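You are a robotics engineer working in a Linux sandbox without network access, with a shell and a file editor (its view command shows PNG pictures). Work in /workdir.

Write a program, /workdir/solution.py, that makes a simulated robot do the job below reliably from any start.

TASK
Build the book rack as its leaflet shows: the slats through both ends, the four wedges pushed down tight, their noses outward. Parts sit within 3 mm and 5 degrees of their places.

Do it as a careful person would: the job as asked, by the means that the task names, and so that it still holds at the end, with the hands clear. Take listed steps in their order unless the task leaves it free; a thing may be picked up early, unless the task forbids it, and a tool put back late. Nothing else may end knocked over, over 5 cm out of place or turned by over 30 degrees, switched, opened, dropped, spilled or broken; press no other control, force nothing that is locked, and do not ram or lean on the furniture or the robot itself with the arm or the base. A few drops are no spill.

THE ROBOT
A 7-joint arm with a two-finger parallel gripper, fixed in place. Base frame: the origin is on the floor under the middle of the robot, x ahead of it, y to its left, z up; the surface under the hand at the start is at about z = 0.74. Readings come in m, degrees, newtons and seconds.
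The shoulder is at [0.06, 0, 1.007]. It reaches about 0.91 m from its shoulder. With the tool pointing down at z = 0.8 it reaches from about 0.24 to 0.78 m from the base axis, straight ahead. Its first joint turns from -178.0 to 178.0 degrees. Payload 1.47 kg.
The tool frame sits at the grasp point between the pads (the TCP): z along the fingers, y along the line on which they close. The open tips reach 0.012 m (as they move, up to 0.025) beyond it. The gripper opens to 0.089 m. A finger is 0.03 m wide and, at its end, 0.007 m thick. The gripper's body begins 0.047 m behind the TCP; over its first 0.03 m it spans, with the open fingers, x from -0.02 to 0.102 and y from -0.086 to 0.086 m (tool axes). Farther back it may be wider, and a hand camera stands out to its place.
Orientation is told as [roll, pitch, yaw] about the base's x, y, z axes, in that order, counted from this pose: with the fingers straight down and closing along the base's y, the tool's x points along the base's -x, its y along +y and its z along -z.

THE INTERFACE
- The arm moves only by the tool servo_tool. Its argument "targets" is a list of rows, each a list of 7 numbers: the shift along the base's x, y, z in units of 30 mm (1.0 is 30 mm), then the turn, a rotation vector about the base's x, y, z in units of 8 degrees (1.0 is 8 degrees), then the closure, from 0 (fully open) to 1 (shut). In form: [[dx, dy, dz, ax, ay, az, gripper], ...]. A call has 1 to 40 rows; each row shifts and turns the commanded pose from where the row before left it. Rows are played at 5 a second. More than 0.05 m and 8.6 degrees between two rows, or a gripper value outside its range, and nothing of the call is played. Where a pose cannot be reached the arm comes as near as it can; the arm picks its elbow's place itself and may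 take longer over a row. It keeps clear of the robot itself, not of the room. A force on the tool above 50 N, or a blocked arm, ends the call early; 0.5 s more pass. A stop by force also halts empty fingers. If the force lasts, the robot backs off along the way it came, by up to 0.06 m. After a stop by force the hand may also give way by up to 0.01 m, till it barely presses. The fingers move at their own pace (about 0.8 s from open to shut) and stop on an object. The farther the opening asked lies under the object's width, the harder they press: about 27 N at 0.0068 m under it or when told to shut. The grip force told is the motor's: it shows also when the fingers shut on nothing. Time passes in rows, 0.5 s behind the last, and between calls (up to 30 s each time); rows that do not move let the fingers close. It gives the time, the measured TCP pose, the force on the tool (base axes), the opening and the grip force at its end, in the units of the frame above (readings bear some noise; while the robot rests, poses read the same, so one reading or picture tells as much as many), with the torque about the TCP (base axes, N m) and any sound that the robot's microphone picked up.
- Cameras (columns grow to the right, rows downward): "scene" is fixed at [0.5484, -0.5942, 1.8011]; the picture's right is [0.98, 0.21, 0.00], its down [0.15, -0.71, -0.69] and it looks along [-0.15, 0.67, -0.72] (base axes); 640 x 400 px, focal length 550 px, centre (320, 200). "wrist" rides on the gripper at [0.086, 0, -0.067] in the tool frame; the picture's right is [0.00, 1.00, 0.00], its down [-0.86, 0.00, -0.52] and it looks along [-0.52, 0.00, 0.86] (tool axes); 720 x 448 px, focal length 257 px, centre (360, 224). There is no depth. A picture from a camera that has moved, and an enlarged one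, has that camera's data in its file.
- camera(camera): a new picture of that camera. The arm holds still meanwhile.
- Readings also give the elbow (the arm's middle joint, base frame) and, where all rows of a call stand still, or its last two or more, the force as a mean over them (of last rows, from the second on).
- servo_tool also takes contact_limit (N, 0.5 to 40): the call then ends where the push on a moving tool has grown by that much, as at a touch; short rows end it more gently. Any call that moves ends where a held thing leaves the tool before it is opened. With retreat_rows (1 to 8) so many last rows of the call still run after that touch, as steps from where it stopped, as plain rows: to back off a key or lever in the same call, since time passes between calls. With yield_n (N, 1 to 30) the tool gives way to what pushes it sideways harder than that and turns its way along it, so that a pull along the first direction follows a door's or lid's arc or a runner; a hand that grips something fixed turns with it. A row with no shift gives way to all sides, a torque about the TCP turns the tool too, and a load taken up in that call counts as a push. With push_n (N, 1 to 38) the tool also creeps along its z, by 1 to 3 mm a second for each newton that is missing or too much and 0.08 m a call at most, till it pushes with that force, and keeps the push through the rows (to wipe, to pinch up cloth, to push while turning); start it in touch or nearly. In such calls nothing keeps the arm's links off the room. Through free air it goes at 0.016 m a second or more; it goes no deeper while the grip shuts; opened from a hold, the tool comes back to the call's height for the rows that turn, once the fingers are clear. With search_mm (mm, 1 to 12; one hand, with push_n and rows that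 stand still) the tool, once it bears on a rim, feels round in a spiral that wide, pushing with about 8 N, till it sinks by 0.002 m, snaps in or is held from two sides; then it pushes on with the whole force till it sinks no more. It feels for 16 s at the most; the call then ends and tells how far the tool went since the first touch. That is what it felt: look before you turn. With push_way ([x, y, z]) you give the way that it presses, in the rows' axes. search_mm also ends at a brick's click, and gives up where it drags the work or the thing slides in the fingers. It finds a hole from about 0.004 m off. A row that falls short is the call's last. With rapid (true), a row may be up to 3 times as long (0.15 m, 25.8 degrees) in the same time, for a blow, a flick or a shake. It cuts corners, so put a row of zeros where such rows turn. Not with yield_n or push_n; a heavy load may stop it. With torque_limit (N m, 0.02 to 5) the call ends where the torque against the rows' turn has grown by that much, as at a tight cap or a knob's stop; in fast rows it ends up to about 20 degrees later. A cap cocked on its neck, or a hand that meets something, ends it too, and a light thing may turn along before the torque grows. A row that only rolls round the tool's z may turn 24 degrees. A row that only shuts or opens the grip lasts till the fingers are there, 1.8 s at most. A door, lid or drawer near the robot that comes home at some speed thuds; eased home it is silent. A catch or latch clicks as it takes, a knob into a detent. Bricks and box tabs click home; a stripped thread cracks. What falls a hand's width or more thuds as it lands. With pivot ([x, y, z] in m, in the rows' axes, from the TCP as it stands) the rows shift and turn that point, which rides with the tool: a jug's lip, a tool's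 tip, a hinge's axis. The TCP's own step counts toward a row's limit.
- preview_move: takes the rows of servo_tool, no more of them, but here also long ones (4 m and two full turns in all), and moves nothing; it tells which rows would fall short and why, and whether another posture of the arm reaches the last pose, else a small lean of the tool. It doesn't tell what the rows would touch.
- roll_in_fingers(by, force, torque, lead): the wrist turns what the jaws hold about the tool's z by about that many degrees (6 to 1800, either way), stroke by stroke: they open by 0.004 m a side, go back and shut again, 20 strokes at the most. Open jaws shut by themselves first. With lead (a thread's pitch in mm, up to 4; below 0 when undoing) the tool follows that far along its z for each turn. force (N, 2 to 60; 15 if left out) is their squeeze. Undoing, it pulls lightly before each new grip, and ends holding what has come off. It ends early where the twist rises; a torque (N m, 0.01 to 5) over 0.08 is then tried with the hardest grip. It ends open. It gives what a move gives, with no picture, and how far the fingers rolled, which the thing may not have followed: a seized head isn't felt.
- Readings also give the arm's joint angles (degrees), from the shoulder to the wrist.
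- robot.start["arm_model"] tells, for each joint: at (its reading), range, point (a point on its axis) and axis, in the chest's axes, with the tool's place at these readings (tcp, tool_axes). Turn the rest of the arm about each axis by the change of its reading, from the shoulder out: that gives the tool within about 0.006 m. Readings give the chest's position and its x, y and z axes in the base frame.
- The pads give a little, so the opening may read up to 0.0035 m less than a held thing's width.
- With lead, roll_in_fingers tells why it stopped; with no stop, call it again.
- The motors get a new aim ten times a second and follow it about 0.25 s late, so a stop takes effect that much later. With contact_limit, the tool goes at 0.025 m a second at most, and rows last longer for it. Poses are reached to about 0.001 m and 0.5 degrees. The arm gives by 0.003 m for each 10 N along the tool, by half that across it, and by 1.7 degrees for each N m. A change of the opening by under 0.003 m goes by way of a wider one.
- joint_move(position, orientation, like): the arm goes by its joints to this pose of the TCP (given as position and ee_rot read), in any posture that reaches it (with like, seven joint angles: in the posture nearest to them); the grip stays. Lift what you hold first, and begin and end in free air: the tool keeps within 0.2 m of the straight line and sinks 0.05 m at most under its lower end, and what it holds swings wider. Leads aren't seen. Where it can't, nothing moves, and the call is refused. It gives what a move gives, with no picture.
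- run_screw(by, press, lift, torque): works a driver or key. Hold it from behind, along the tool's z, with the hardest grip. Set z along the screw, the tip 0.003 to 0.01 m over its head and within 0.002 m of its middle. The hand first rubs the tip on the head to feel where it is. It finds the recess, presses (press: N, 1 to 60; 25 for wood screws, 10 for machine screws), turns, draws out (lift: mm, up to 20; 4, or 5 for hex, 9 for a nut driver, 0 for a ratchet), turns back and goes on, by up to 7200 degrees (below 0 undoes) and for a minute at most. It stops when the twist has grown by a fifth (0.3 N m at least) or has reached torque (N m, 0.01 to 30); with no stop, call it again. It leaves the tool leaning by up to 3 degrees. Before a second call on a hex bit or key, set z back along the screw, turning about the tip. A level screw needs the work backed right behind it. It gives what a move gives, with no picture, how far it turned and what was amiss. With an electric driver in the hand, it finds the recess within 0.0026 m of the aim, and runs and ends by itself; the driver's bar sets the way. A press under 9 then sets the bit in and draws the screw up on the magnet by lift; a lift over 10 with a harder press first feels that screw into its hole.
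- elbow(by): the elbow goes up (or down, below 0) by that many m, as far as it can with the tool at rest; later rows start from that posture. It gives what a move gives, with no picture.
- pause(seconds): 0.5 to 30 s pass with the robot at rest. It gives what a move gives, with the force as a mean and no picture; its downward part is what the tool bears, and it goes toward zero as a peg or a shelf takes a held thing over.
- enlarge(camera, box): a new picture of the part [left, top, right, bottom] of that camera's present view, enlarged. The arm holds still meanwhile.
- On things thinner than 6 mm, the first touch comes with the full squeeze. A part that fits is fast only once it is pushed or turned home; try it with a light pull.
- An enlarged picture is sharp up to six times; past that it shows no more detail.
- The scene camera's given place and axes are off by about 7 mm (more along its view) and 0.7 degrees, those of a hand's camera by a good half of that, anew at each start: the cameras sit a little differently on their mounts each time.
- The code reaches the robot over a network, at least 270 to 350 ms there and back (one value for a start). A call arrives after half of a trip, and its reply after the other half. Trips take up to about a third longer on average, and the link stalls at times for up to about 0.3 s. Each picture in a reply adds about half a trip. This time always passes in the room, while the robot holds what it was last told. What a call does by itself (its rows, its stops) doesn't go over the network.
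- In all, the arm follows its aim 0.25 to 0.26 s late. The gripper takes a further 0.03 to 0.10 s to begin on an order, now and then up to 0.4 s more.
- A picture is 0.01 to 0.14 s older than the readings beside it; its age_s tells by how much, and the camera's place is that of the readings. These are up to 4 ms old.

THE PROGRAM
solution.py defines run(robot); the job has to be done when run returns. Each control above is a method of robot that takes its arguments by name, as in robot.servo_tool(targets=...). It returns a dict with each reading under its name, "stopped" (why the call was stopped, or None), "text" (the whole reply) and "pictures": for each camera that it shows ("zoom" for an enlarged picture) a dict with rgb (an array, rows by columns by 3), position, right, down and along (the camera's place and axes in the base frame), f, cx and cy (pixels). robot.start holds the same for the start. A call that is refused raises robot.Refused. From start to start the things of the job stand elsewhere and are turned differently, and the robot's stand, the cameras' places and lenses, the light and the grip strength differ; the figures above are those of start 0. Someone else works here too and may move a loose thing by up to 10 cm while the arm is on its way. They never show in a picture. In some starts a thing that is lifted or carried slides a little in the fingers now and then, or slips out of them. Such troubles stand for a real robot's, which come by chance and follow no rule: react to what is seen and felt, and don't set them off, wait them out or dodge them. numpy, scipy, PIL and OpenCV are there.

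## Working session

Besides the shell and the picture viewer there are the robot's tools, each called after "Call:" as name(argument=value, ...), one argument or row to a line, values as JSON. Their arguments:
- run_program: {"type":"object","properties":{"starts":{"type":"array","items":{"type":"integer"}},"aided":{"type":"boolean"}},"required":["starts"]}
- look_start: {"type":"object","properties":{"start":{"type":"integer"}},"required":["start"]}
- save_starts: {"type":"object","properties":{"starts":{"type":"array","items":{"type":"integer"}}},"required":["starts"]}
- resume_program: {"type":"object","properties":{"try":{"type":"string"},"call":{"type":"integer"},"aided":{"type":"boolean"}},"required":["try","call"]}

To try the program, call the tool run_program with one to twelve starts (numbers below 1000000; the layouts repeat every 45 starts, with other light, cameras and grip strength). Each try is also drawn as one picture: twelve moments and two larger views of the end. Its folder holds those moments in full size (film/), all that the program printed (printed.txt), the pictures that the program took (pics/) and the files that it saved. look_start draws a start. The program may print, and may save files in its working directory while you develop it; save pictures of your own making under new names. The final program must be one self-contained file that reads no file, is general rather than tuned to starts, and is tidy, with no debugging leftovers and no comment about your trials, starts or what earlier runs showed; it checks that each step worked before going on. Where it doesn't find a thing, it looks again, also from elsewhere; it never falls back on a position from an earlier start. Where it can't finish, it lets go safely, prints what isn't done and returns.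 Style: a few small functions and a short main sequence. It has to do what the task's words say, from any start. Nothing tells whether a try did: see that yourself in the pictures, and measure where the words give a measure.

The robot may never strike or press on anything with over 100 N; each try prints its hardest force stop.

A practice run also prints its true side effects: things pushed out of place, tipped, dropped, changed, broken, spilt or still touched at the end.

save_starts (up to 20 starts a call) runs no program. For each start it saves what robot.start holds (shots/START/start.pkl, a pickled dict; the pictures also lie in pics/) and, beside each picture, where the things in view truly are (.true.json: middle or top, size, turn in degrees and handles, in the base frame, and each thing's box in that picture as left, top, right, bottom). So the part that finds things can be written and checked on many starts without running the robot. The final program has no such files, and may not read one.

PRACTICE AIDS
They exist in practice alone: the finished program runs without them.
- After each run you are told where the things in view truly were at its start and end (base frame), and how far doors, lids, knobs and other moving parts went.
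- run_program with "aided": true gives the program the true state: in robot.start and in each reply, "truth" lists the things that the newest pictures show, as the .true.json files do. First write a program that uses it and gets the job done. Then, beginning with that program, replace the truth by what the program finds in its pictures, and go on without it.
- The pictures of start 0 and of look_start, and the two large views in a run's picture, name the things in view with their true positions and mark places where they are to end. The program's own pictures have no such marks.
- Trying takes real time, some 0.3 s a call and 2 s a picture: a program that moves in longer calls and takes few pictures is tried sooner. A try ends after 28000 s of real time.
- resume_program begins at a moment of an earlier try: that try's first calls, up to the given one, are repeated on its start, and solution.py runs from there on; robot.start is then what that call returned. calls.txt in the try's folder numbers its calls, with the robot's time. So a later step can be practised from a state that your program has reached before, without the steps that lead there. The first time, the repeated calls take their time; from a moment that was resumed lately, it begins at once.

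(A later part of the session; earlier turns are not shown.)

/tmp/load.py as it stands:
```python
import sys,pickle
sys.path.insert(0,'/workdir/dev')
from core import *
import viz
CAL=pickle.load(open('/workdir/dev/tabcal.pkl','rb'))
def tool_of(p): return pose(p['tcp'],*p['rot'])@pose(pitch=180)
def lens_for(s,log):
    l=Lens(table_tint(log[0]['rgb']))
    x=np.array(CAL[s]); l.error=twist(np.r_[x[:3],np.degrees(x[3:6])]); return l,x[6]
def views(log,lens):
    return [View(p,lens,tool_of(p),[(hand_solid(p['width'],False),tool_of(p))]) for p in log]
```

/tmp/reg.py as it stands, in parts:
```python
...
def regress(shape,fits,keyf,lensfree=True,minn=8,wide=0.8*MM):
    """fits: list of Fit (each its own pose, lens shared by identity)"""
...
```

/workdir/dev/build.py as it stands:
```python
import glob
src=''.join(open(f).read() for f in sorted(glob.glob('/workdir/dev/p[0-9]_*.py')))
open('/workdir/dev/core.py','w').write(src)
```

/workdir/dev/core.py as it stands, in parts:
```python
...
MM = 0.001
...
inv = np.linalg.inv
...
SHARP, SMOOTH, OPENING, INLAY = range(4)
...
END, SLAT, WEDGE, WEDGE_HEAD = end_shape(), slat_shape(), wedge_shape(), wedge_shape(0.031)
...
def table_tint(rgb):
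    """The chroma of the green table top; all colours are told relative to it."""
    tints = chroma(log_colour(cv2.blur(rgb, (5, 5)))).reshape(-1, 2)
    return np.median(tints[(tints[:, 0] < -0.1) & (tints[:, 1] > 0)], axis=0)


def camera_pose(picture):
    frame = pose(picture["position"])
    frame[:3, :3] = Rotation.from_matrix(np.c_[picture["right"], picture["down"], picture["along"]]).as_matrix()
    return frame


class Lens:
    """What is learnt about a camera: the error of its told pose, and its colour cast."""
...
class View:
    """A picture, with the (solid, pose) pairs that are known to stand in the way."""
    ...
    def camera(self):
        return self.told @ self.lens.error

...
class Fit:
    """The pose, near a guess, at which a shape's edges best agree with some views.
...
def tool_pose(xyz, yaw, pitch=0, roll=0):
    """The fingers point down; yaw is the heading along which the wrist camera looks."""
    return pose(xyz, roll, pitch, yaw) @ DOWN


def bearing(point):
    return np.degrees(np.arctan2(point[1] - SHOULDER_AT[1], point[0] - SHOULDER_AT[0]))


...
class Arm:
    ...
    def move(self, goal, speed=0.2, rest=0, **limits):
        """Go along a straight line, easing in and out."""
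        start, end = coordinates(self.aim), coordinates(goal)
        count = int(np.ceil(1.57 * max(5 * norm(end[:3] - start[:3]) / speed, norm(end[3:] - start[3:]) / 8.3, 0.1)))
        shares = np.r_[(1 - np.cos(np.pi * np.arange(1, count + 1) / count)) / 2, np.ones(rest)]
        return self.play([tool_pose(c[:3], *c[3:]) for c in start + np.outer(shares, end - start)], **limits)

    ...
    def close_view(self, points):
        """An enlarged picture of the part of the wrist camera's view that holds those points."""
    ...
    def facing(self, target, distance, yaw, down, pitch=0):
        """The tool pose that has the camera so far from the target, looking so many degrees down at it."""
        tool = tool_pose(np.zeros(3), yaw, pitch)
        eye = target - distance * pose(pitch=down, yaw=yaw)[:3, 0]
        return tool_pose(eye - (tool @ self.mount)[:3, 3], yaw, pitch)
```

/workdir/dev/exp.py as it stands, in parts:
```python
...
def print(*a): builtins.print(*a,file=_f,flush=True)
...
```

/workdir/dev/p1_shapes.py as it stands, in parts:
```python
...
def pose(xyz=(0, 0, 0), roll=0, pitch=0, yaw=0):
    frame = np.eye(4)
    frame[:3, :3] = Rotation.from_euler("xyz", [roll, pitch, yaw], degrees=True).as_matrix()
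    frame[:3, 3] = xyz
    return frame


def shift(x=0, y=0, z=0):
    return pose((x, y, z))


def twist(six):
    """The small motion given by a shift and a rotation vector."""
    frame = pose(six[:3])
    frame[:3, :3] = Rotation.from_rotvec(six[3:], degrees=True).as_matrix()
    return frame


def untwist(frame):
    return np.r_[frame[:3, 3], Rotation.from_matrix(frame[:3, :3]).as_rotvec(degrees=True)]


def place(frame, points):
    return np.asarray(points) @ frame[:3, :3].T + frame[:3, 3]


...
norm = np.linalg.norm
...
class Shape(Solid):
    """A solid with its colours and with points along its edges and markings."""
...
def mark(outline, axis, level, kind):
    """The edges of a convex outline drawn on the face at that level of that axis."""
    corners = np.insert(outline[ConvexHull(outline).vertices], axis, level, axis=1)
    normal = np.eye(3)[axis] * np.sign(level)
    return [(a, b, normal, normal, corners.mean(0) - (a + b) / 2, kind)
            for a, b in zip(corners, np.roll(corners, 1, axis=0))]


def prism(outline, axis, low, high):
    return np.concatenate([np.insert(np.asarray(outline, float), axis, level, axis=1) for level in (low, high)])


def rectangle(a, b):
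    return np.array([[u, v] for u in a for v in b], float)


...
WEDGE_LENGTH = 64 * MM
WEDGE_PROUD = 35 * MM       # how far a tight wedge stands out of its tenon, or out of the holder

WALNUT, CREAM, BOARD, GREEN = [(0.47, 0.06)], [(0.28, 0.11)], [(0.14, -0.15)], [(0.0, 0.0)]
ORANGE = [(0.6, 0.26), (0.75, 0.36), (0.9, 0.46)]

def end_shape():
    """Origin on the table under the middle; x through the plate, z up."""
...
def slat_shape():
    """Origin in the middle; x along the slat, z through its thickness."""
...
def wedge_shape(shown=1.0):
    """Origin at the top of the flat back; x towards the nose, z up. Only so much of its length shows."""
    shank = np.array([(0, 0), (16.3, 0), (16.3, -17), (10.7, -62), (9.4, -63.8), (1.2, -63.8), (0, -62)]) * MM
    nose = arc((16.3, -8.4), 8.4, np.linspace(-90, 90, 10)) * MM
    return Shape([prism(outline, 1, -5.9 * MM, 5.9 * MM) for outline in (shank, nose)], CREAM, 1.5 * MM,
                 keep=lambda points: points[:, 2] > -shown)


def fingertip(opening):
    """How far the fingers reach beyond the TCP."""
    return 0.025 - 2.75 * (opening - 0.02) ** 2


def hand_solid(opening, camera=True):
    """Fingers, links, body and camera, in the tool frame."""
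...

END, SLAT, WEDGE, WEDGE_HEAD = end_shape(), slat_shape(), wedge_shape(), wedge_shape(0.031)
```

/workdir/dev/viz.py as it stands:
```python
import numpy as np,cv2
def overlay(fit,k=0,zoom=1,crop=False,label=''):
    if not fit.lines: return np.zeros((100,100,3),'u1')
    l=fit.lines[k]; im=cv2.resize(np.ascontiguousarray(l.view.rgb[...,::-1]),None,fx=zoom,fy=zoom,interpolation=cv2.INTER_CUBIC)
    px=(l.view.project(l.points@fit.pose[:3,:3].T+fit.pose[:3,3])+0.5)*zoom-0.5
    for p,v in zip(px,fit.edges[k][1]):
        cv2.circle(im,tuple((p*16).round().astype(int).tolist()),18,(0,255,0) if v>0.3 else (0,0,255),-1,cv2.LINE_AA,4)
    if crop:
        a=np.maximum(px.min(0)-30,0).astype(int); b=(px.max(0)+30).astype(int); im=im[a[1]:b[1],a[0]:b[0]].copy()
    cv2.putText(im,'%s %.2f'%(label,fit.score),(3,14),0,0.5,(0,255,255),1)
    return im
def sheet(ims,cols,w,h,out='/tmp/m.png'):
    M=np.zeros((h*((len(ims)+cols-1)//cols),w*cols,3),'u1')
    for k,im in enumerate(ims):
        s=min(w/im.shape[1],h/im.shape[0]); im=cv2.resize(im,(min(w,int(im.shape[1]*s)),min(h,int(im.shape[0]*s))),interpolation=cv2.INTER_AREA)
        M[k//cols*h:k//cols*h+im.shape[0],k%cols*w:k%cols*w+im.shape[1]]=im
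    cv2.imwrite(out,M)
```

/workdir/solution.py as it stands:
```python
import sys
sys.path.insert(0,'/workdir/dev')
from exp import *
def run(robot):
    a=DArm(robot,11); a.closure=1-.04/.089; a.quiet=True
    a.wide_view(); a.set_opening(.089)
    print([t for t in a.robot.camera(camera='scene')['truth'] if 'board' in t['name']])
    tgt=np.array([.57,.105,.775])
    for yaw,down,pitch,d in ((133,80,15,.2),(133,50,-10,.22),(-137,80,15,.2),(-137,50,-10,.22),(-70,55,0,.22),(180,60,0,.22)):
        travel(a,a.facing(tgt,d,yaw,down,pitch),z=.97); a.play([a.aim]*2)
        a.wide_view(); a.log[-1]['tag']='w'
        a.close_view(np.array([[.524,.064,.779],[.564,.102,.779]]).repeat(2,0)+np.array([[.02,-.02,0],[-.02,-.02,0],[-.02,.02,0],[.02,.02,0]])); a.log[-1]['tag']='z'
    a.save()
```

View /tmp/m.png

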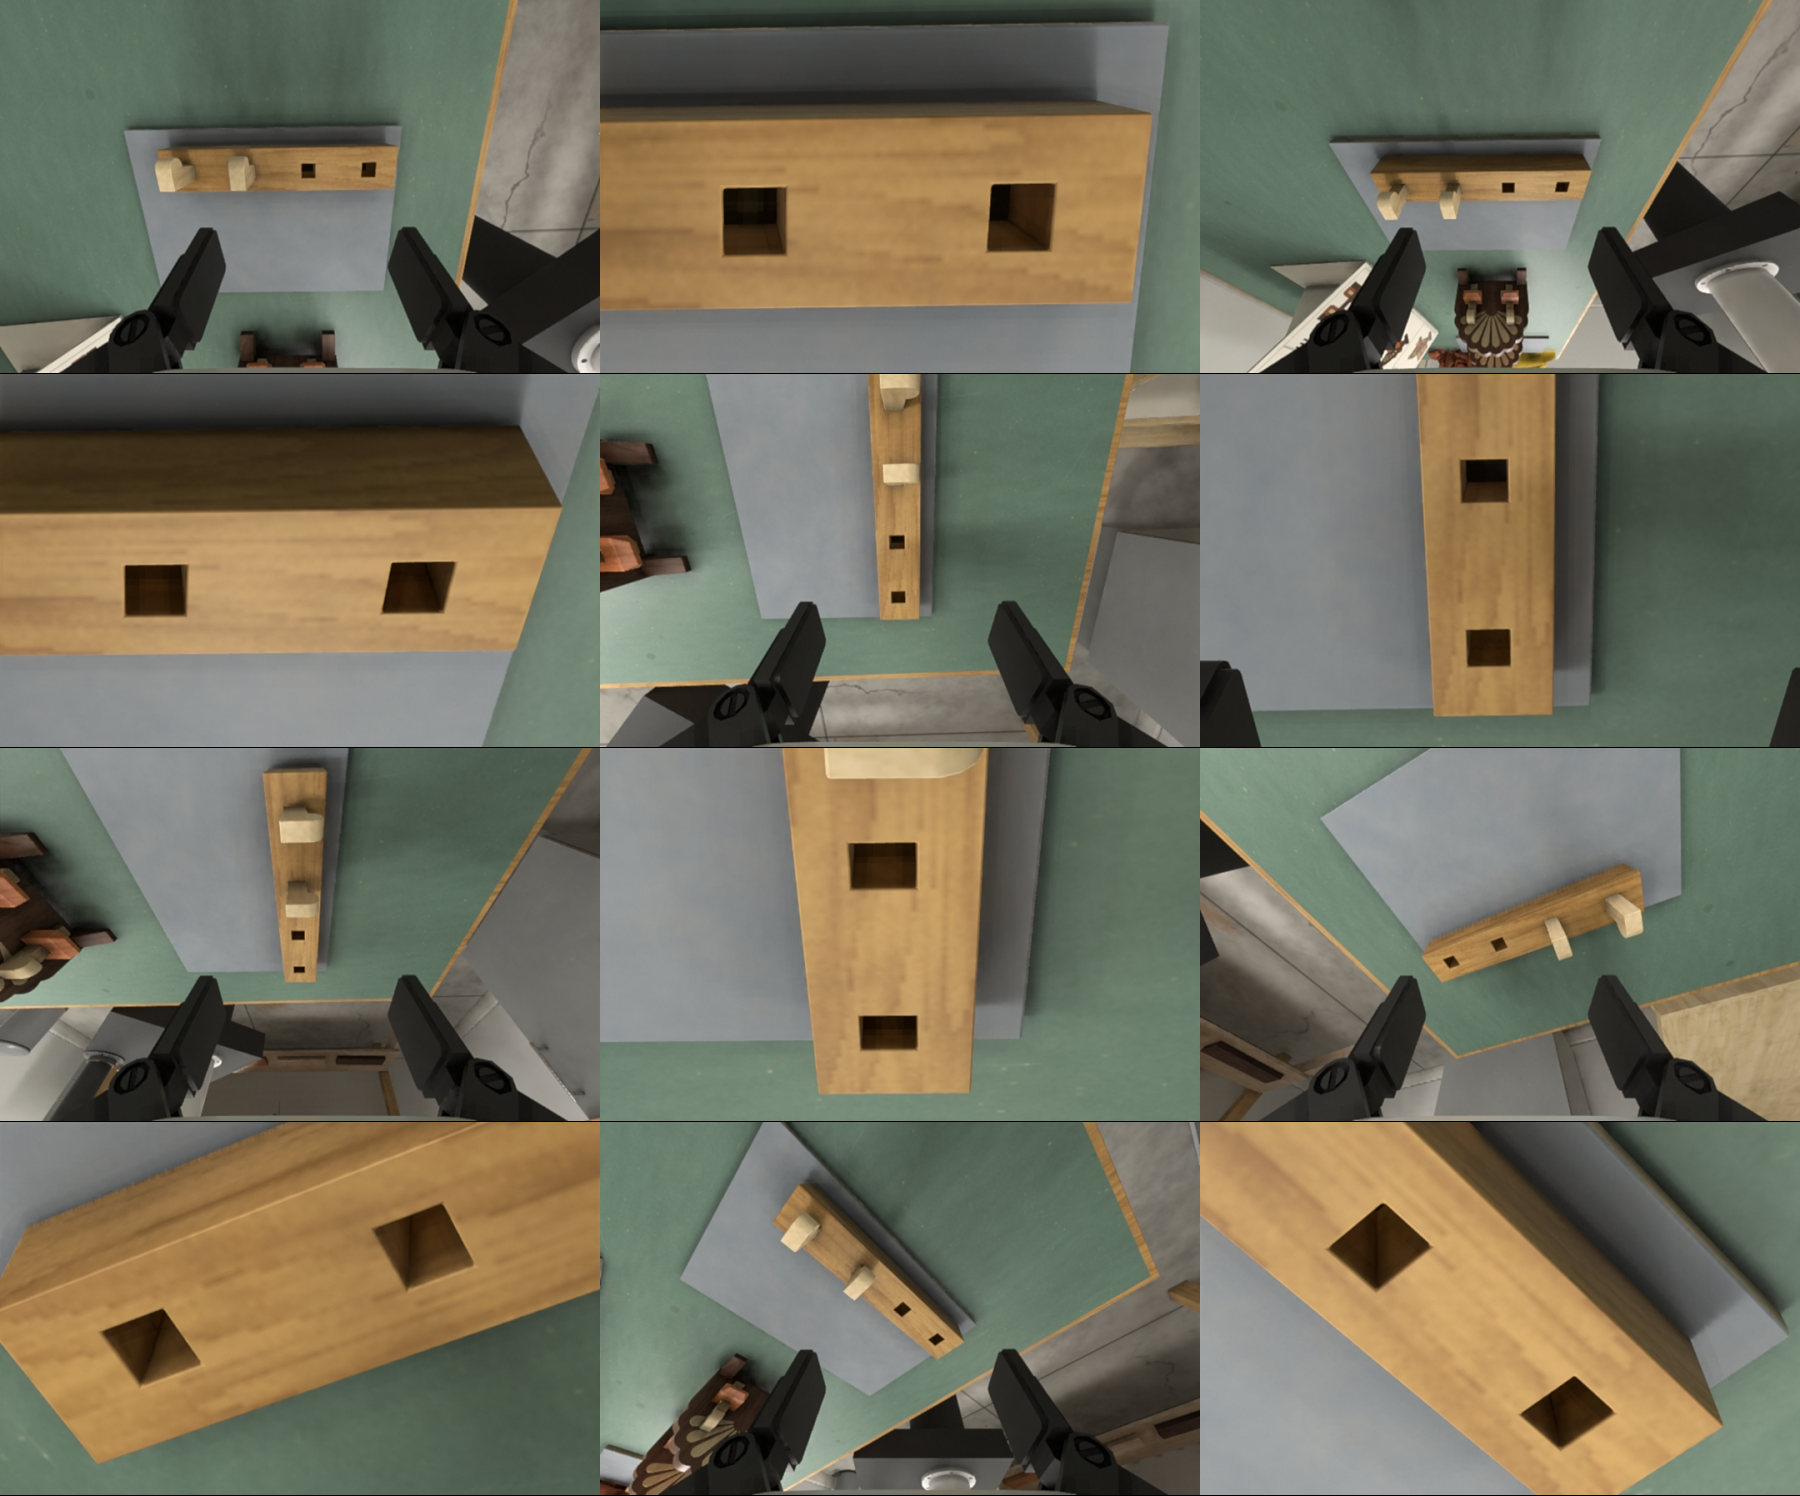

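```bash
cd /workdir; cat /tmp/reg.py; cat > /tmp/hold.py <<'E'
exec(open('/tmp/reg.py').read().split("if __name__")[0])
log=pickle.load(open('/workdir/runs/027_start11/log.pkl','rb'))
lens=Lens(table_tint(log[0]['rgb'])); x=np.array(CAL[11]); lens.error=twist(np.r_[x[:3],np.degrees(x[3:6])])
def V(tag): return [View(p,lens,p['tool'],[(hand_solid(p['width'],False),p['tool'])]) for p in log if p.get('tag')==tag]
OAK=[(.42,.42)]
def holder_shape():
    marks=[mark(rectangle((-7,7),(y-6.6,y+6.6))*MM,2,15*MM,OPENING) for y in (-82.5,-27.5,27.5,82.5)]
    return Shape([prism(rectangle((-.02,.02),(-.1025,.1025)),2,-.015,.015)],OAK,3*MM,marks)
H=holder_shape()
g=pose((.585,.1215,.764),yaw=-47)
f=Fit(H,g,V('w')+V('z'),[3,3,1,.3,.3,1]); print(f.score,untwist(inv(g)@f.pose)*[1e3,1e3,1e3,1,1,1])
def key(p,n,kind):
    p=p*1e3
    return ('hole%d '%(round(p[1]/55+1.5)) if kind==OPENING else 'face ')+'%s %.1f'%((n+0).round(1)+0,n@p)
regress(H,[f],key,False)
for c in ((.606,.141),(.646,.179)):
    w=pose((*c,.814),yaw=-47)@shift(-.0122)
    fw=Fit(WEDGE_HEAD,w,V('w'),[2,2,1,1,1,3]); print(fw.score,untwist(inv(f.pose)@fw.pose)*[1e3,1e3,1e3,1,1,1])
viz.sheet([viz.overlay(f,k,2,True) for k in (0,3,5,6,8,10)],3,600,400)
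E
rm -f /tmp/m.png; python3 /tmp/hold.py
```

```text
exec(open('/tmp/load.py').read())
import core
def regress(shape,fits,keyf,lensfree=True,minn=8,wide=0.8*MM):
    """fits: list of Fit (each its own pose, lens shared by identity)"""
    keys={};rows=[]
    lenses=[]
    for f in fits:
        if not any(f.lines[0].view.lens is l for l in lenses): lenses.append(f.lines[0].view.lens)
    tree=cKDTree(shape.points)
    for i,f in enumerate(fits):
        for view in [l.view for l in f.lines]:
            l=Profiles(shape,f.pose,view,2.5*wide,getattr(f,'blk',()))
            found,val=l.peaks(np.zeros(len(l.points)),wide*l.scale/l.step)
            idx=tree.query(l.points)[1]
            k=l.step/l.scale*1e3
            sc=np.array([MM,MM,MM,1,1,1])
            Jp=np.array([l.offsets(f.pose@twist(0.01*a*sc))*100*k for a in np.eye(6)]).T
            e0=view.lens.error.copy(); Jl=[]
            for a in np.eye(6):
                view.lens.error=e0@twist(0.01*a*sc); Jl.append(l.offsets(f.pose)*100*k)
            view.lens.error=e0; Jl=np.array(Jl).T
            li=[view.lens is x for x in lenses].index(True)
            for j,m in enumerate(idx):
                if val[j]<0.3: continue
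                p=shape.points[m]; ent=[]
                if shape.kind[m]>=OPENING:
                    n=-unit(shape.inward[m]-shape.along[m]*(shape.inward[m]@shape.along[m]))
                    ent.append((keyf(p,n,shape.kind[m]),Jp[j,:3]@n))
                    ent.append((keyf(p,shape.first[m],0) if shape.kind[m]==OPENING else 'inlay level',Jp[j,:3]@shape.first[m]))
                elif shape.kind[m]==SMOOTH:
                    n=unit(shape.first[m]+shape.second[m]); ent.append((keyf(p,n,1),Jp[j,:3]@n))
                else:
                    D=np.linalg.pinv(np.array([shape.first[m],shape.second[m]]))
                    ent+=[(keyf(p,shape.first[m],0),Jp[j,:3]@D[:,0]),(keyf(p,shape.second[m],0),Jp[j,:3]@D[:,1])]
                for kk,_ in ent: keys.setdefault(kk,len(keys))
                rows.append((i,li,Jp[j],Jl[j],ent,found[j]*k,val[j]))
    n0=6*len(fits);n1=n0+6*len(lenses);N=n1+len(keys)
    A=np.zeros((len(rows),N));b=np.zeros(len(rows));w=b.copy()
    for r,(i,li,jp,jl,ent,y,v) in enumerate(rows):
        A[r,6*i:6*i+6]=jp;A[r,n0+6*li:n0+6*li+6]=jl;b[r]=y;w[r]=v
        for kk,c in ent: A[r,n1+keys[kk]]+=c
    prior=np.r_[np.full(n0,1e-3),np.full(n1-n0,1e-2 if lensfree else 1e6),np.full(len(keys),0.5)]
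    x=np.zeros(N)
    for s in (1,.7,.5,.3,.3,.2,.2):
        ww=w**2/(1+((A@x-b)/s)**2); x=np.linalg.solve((A.T*ww)@A+np.diag(prior),(A.T*ww)@b)
    res=A@x-b
    print('median res',np.median(abs(res)).round(3))
    for i,f in enumerate(fits): print('pose',untwist(f.pose@twist(x[6*i:6*i+6]*sc)).round(5),x[6*i:6*i+6].round(2))
    for i,l in enumerate(lenses): print('lens',(untwist(l.error)/sc).round(2),'->',(untwist(l.error)/sc+x[n0+6*i:n0+6*i+6]).round(2))
    for kk in sorted(keys,key=str):
        c=abs(A[:,n1+keys[kk]])>0.3
        if c.sum()>=minn: print(kk,c.sum(),x[n1+keys[kk]].round(2),'res',np.median(abs(res[c])).round(2))
def end_key(p,n,kind):
    p=p*1e3; s=np.array([np.sign(p[0]) or 1,np.sign(p[1]) or 1,1]); p=p*s;n=n*s
    if kind==INLAY:
        r=p[1:]-[0,60]; a=np.degrees(np.arctan2(r[1],r[0])); R=norm(r)
        return 'petal %s'%('root' if n[1:]@r/R<-.8 else 'tip' if n[1:]@r/R>.8 else 'corner' if R>50 else 'side in' if R<25 else 'side mid' if R<38 else 'side out')
    if kind==OPENING: return 'mortise %s'%n.round(0).astype(int)
    if p[2]>58.5 and abs(n[0])<0.5:
        r=p[1:]-[0,60]; a=np.degrees(np.arctan2(r[1],r[0]))
        return 'lobe low %d'%(a//5*5) if a<25 else 'lobe %d'%(abs((a+10)%20-10)//3*3)
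    return 'face %s %.1f'%((n+0).round(1)+0,n@p)
if __name__=='__main__':
    fits=[]
    for s in (11,17):
        log=pickle.load(open(f'/workdir/runs/010_start{s}/log.pkl','rb'))
        lens,dz=lens_for(s,log)
        V=views([p for p in log if p['tag']=='end'],lens)[1::2]
        e=min([t for t in log[0]['truth'] if t['name']=='rack end'],key=lambda t:np.hypot(t['centre'][0]-0.36,t['centre'][1]-0.36))
        g=pose((*e['centre'][:2],TABLE),yaw=e['yaw']); print(e['centre'],e['yaw'])
        fits.append(Fit(END,g,V,[2,2,2,1,1,1]))
    regress(END,fits,end_key)
0.3882704104765545 [-4.33999452  0.90722257  0.38043493 -0.0286638  -0.34459212  0.37806414]
median res 0.201
pose [  0.58262   0.12547   0.76492  -0.27328  -0.42926 -46.60505] [-0.18  0.06  0.54 -0.05 -0.14  0.02]
lens [-2.66  1.03  1.3   0.04 -0.31  0.18] -> [-2.66  1.03  1.3   0.04 -0.31  0.18]
face [ 0.  0. -1.] 15.0 135 -0.6 res 0.39
face [ 0. -1.  0.] 102.5 19 0.04 res 0.46
face [-1.  0.  0.] 20.0 570 -0.5 res 0.29
face [0. 0. 1.] 15.0 860 -0.6 res 0.19
face [0. 1. 0.] 102.5 8 0.09 res 0.51
face [1. 0. 0.] 20.0 631 0.16 res 0.14
hole0 [ 0. -1.  0.] 89.1 55 -0.13 res 0.2
hole0 [-1.  0.  0.] 7.0 47 -0.03 res 0.36
hole0 [0. 1. 0.] -75.9 60 -0.17 res 0.08
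hole0 [1. 0. 0.] 7.0 39 -0.49 res 0.21
hole1 [ 0. -1.  0.] 34.1 60 0.05 res 0.18
hole1 [-1.  0.  0.] 7.0 45 -0.02 res 0.53
hole1 [0. 1. 0.] -20.9 57 -0.21 res 0.13
hole1 [1. 0. 0.] 7.0 35 -0.5 res 0.18
hole2 [ 0. -1.  0.] -20.9 10 -0.08 res 0.45
hole2 [0. 1. 0.] 34.1 14 0.03 res 0.27
hole3 [ 0. -1.  0.] -75.9 14 -0.28 res 0.15
0.5841845834265648 [-8.17986123 27.56540223 50.15258707  0.43360426 -0.1282832  -0.21928831]
0.6179703664078151 [-8.29068576e+00  8.24126337e+01  5.02882212e+01  3.47940800e-01
 -9.32736432e-02  5.78821557e-02]
```

View /tmp/m.png

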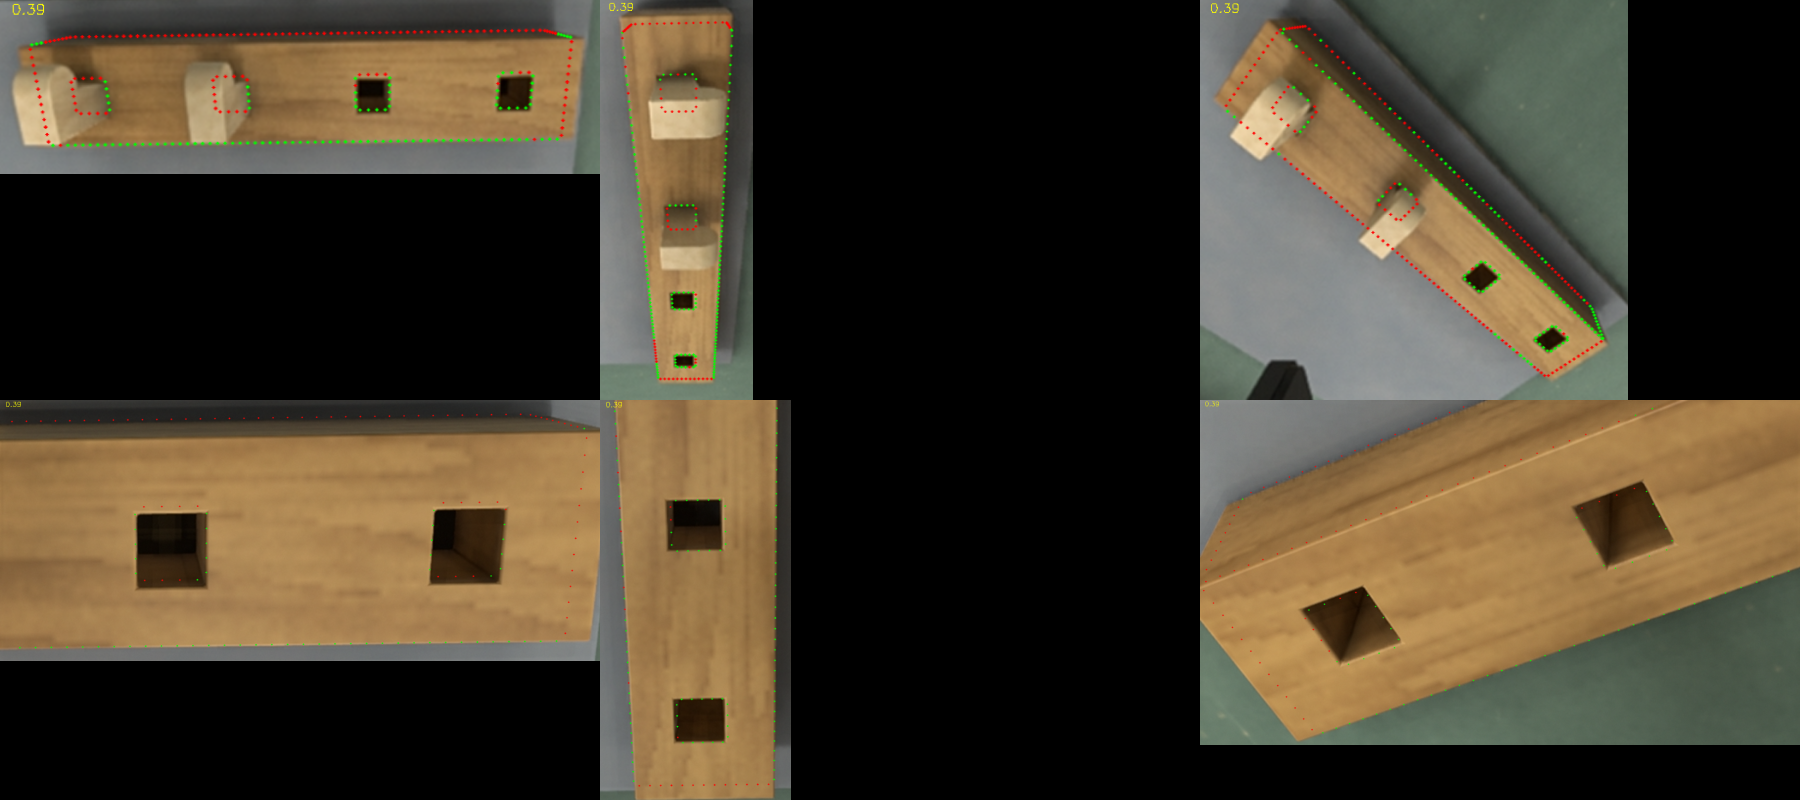

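```bash
cd /workdir; sed -i 's/rectangle((-.02,.02),(-.1025,.1025))/rectangle((-.0188,.0188),(-.1067,.1067))/; s/rectangle((-7,7),(y-6.6,y+6.6))/rectangle((-7.2,7.2),(y-6.5,y+6.5))/' /tmp/hold.py; rm -f /tmp/m.png; python3 /tmp/hold.py
```

```text
0.39995287943282704 [-4.94675086  0.98369318  0.62264742  0.01987825 -0.45338388  0.2168746 ]
median res 0.24
pose [  0.58243   0.12581   0.7647   -0.31382  -0.8056  -46.73035] [ 0.04  0.08  0.07  0.01 -0.39  0.05]
lens [-2.66  1.03  1.3   0.04 -0.31  0.18] -> [-2.66  1.03  1.3   0.05 -0.31  0.18]
face [ 0.  0. -1.] 15.0 199 -0.15 res 0.23
face [ 0. -1.  0.] 106.7 178 0.2 res 0.23
face [-1.  0.  0.] 18.8 671 -0.03 res 0.27
face [0. 0. 1.] 15.0 885 -0.15 res 0.25
face [0. 1. 0.] 106.7 71 0.05 res 0.19
face [1. 0. 0.] 18.8 250 0.4 res 0.31
hole0 [ 0. -1.  0.] 89.0 56 -0.01 res 0.17
hole0 [-1.  0.  0.] 7.2 48 -0.12 res 0.18
hole0 [0. 1. 0.] -76.0 60 -0.1 res 0.13
hole0 [1. 0. 0.] 7.2 46 -0.17 res 0.19
hole1 [ 0. -1.  0.] 34.0 60 0.1 res 0.21
hole1 [-1.  0.  0.] 7.2 48 0.07 res 0.17
hole1 [0. 1. 0.] -21.0 60 -0.17 res 0.19
hole1 [1. 0. 0.] 7.2 47 -0.3 res 0.23
hole2 [ 0. -1.  0.] -21.0 14 -0.33 res 0.21
hole2 [0. 1. 0.] 34.0 14 0.09 res 0.24
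hole3 [ 0. -1.  0.] -76.0 23 -0.19 res 0.16
hole3 [1. 0. 0.] 7.2 8 0.16 res 0.51
0.5841845834265648 [-7.55766752e+00  2.75052905e+01  4.98981853e+01  3.85877861e-01
 -1.88543075e-02 -5.82869493e-02]
0.6179703664078151 [-7.82274181e+00  8.23520868e+01  4.99885174e+01  3.00429025e-01
  1.61502445e-02  2.18950362e-01]
```

```bash
cd /workdir
python3 - <<'E'
import pickle
L=pickle.load(open('/workdir/runs/009_start0/log.pkl','rb'))
print(len(L),L[0].keys())
for t in L[1]['truth']: print(t)
E
cat runs/009_start0/solution.py; rm -f /tmp/m.png; python3 -c "
import pickle,sys,cv2,numpy as np
sys.path.insert(0,'dev')
import viz
ims=[]
for s in (0,6,13,14):
  L=pickle.load(open(f'runs/009_start{s}/log.pkl','rb')); ims+=[p['rgb'][...,::-1] for p in L[-3:]]
viz.sheet(ims,3,560,349)
"
```

```text
3 dict_keys(['position', 'right', 'down', 'along', 'f', 'cx', 'cy', 'age_s', 'rgb', 'tag', 'cam', 'tcp', 'rot', 'width', 'truth'])
{'name': 'rack end', 'centre': [0.343, 0.425, 0.802], 'size': [0.09, 0.135, 0.124], 'yaw': 143.0, 'tilt': 0, 'foot_top_z': [0.74, 0.864]}
{'name': 'rack end', 'centre': [0.633, 0.235, 0.807], 'size': [0.09, 0.135, 0.124], 'yaw': 41.0, 'tilt': 5, 'foot_top_z': [0.74, 0.874]}
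{'name': 'slat', 'centre': [0.137, 0.558, 0.767], 'size': [0.27, 0.042, 0.012], 'yaw': 55.0, 'tilt': 0, 'foot_top_z': [0.761, 0.773]}
{'name': 'slat', 'centre': [0.205, 0.51, 0.767], 'size': [0.27, 0.042, 0.012], 'yaw': 55.0, 'tilt': 0, 'foot_top_z': [0.761, 0.773]}
{'name': 'wedge', 'centre': [0.565, 0.005, 0.782], 'size': [0.025, 0.012, 0.064], 'yaw': -51.0, 'tilt': 1, 'foot_top_z': [0.75, 0.814]}
{'name': 'wedge', 'centre': [0.608, 0.04, 0.782], 'size': [0.025, 0.012, 0.064], 'yaw': -51.0, 'tilt': 1, 'foot_top_z': [0.75, 0.814]}
{'name': 'wedge', 'centre': [0.651, 0.075, 0.782], 'size': [0.025, 0.012, 0.064], 'yaw': -51.0, 'tilt': 1, 'foot_top_z': [0.75, 0.814]}
{'name': 'wedge', 'centre': [0.694, 0.109, 0.782], 'size': [0.025, 0.012, 0.064], 'yaw': -51.0, 'tilt': 1, 'foot_top_z': [0.75, 0.814]}
{'name': 'slat board', 'centre': [0.171, 0.534, 0.75], 'size': [0.18, 0.3, 0.021], 'yaw': -35.0, 'tilt': 0, 'foot_top_z': [0.74, 0.761]}
import sys,os
sys.path.insert(0,'/workdir/dev')
from lib0 import *
def run(robot):
    a=Arm(robot)
    a.go([a.p[0],a.p[1],1.09])
    for az,r in ((13,0.53),(45,0.44),(77,0.53)):
        a.go([r*np.cos(np.radians(az)),r*np.sin(np.radians(az)),1.09],-135,22,0,hold=1)
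        a.shot(tag='survey')
    a.save()
```

View /tmp/m.png

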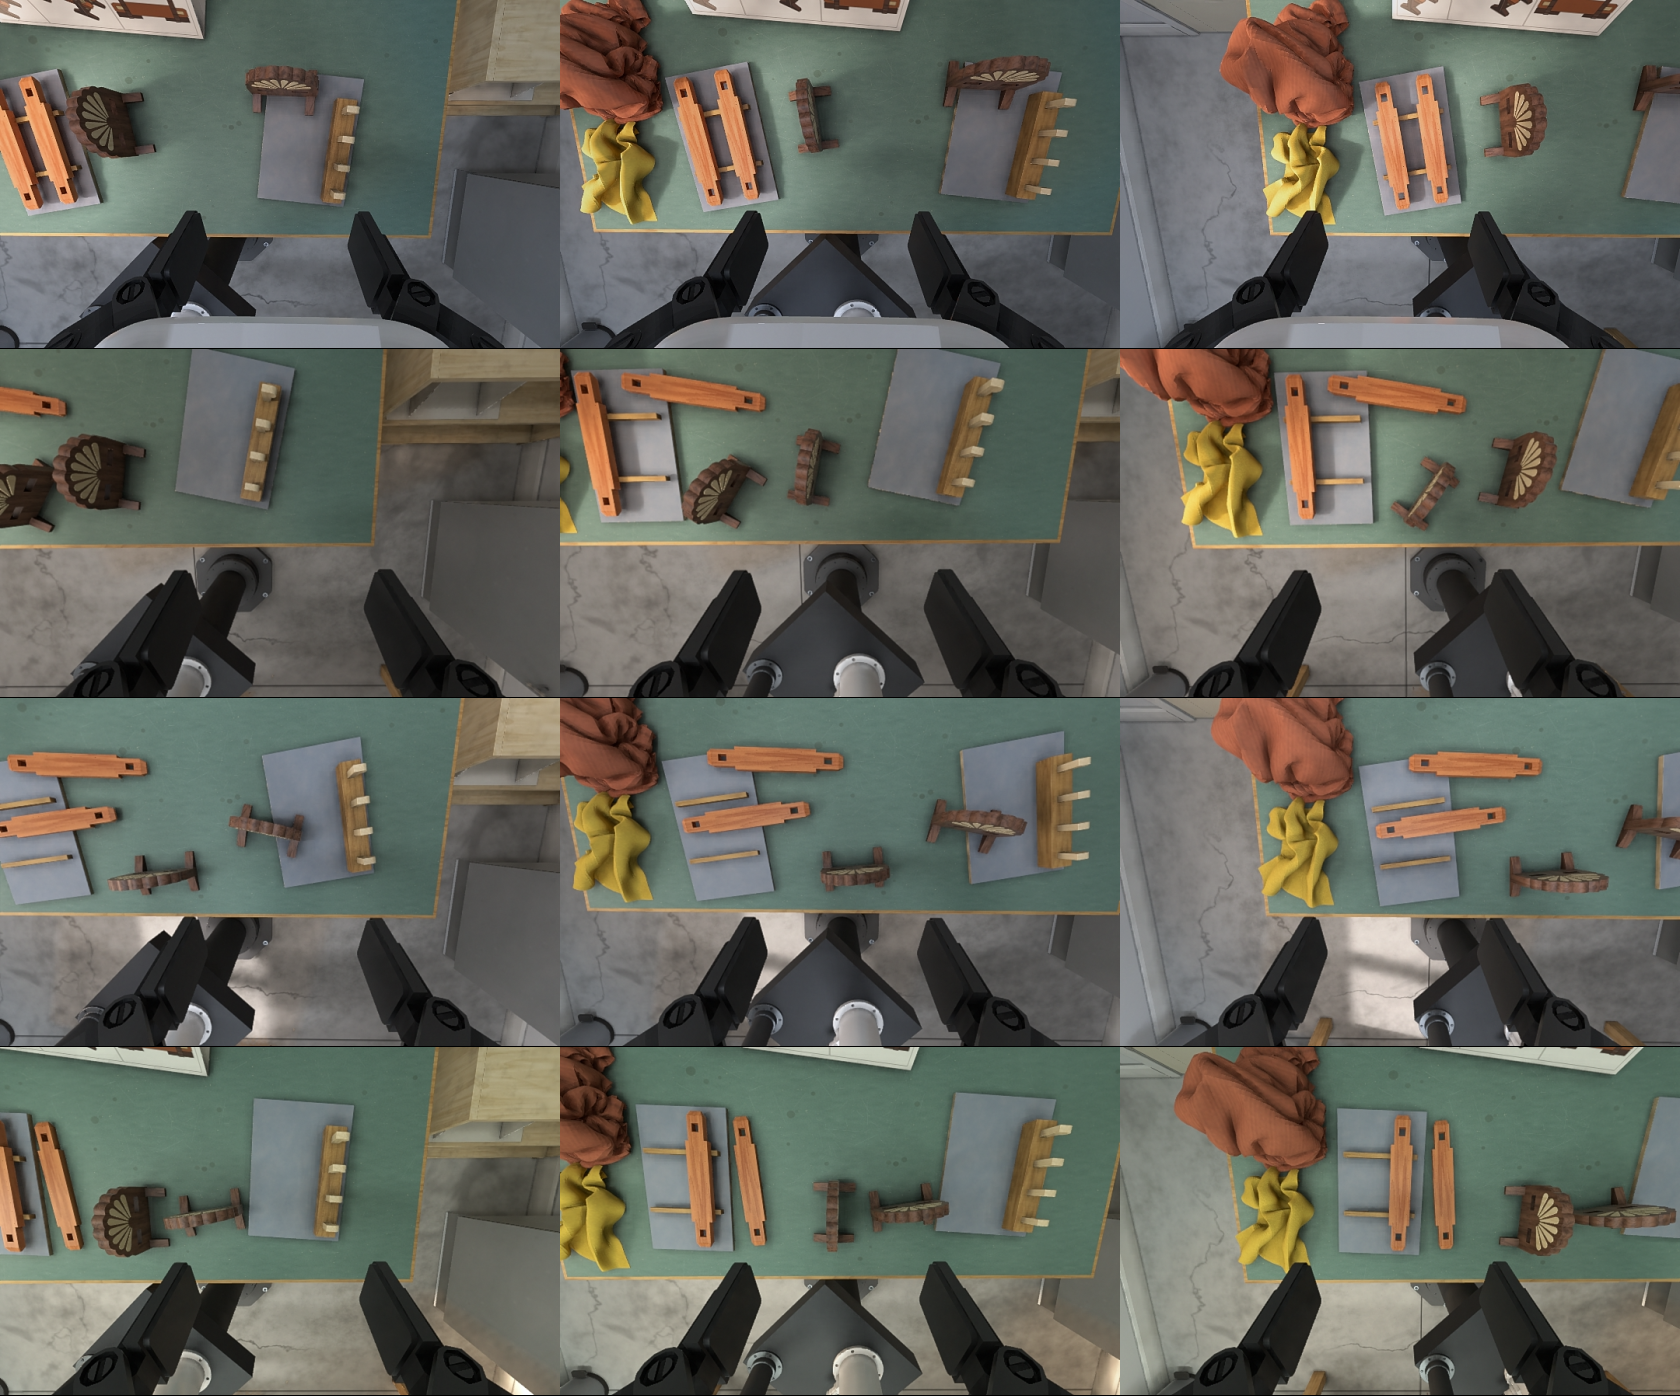

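```bash
cd /workdir; python3 - <<'E'
s=open('dev/p1_shapes.py').read()
s=s.replace('''def fingertip(opening):''','''def holder_shape():
    """The bar in whose holes the wedges wait. Origin on its top; y along it."""
    marks = [mark(rectangle((-7, 7), (-6.5, 6.5)) * MM + (0, y), 2, 1e-6, OPENING) for y in HOLDER_HOLES]
    return Shape([prism(rectangle((-19.2, 19.2), (-106.8, 106.8)) * MM, 2, -0.03, 0)], OAK, 4 * MM, marks)


def fingertip(opening):''')
s=s.replace('''WEDGE_PROUD = 35 * MM       # how far a tight wedge stands out of its tenon, or out of the holder
''','''HOLDER_HOLES = np.array([-82.5, -27.5, 27.5, 82.5]) * MM
''')
s=s.replace('''ORANGE = [(0.6, 0.26), (0.75, 0.36), (0.9, 0.46)]''','''ORANGE, OAK = [(0.6, 0.26), (0.75, 0.36), (0.9, 0.46)], [(0.42, 0.42)]''')
s=s.replace('''END, SLAT, WEDGE, WEDGE_HEAD = end_shape(), slat_shape(), wedge_shape(), wedge_shape(0.031)''','''END, SLAT, HOLDER = end_shape(), slat_shape(), holder_shape()
WEDGE, WEDGE_HEAD = wedge_shape(), wedge_shape(0.031)''')
open('dev/p1_shapes.py','w').write(s)
E
python3 dev/build.py
cat > solution.py <<'E'
import sys,pickle
sys.path.insert(0,'/workdir/dev')
from core import *
def run(robot):
    a=Arm(robot); log=[]; BENCH=pose(yaw=-45)
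    def keep(r,cam,tag):
        p=r['pictures'][cam]; log.append(dict(p,tag=tag,tool=camera_pose(p)@inv(a.mount),width=a.reading['width'],truth=r.get('truth')))
    a.move(shift(z=1.09-a.aim[2,3])@a.aim)
    T={}
    for u,v,pitch in ((-.3,.44,22),(-.15,.58,35),(.15,.58,35),(.3,.44,22),(0,.44,22)):
        r=a.move(tool_pose(place(BENCH,(u,v,1.09)),-135,pitch),speed=.3,rest=1)
        if r: print(r)
        keep(robot.camera(camera='wrist'),'wrist','survey')
    e=min([t for t in log[-1]['truth'] if t['name']=='rack end'],key=lambda t:norm(t['centre'][:2]-place(BENCH,(0,.5,0))[:2]))
    end=pose((*e['centre'][:2],e['centre'][2]-.062),yaw=e['yaw']); c=np.array(e['centre'])
    for turn,down,pitch,d in ((-110,55,-10,.33),(-110,80,20,.23),(0,60,0,.3),(110,85,25,.23),(110,50,-15,.33)):
        r=a.move(a.facing(c,d,bearing(c)+180+turn,down,pitch),rest=2)
        if r: print(r)
        v=a.view; a.view=lambda p:p; en=robot.enlarge
        p=a.close_view(place(end,END.corners*1.15)); a.view=v
        log.append(dict(p,tag='cal',tool=camera_pose(p)@inv(a.mount),width=a.reading['width'],truth=None))
    keep(robot.camera(camera='scene'),'scene','scene')
    pickle.dump(log,open('log.pkl','wb'))
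E
```

```text
(no output)
```

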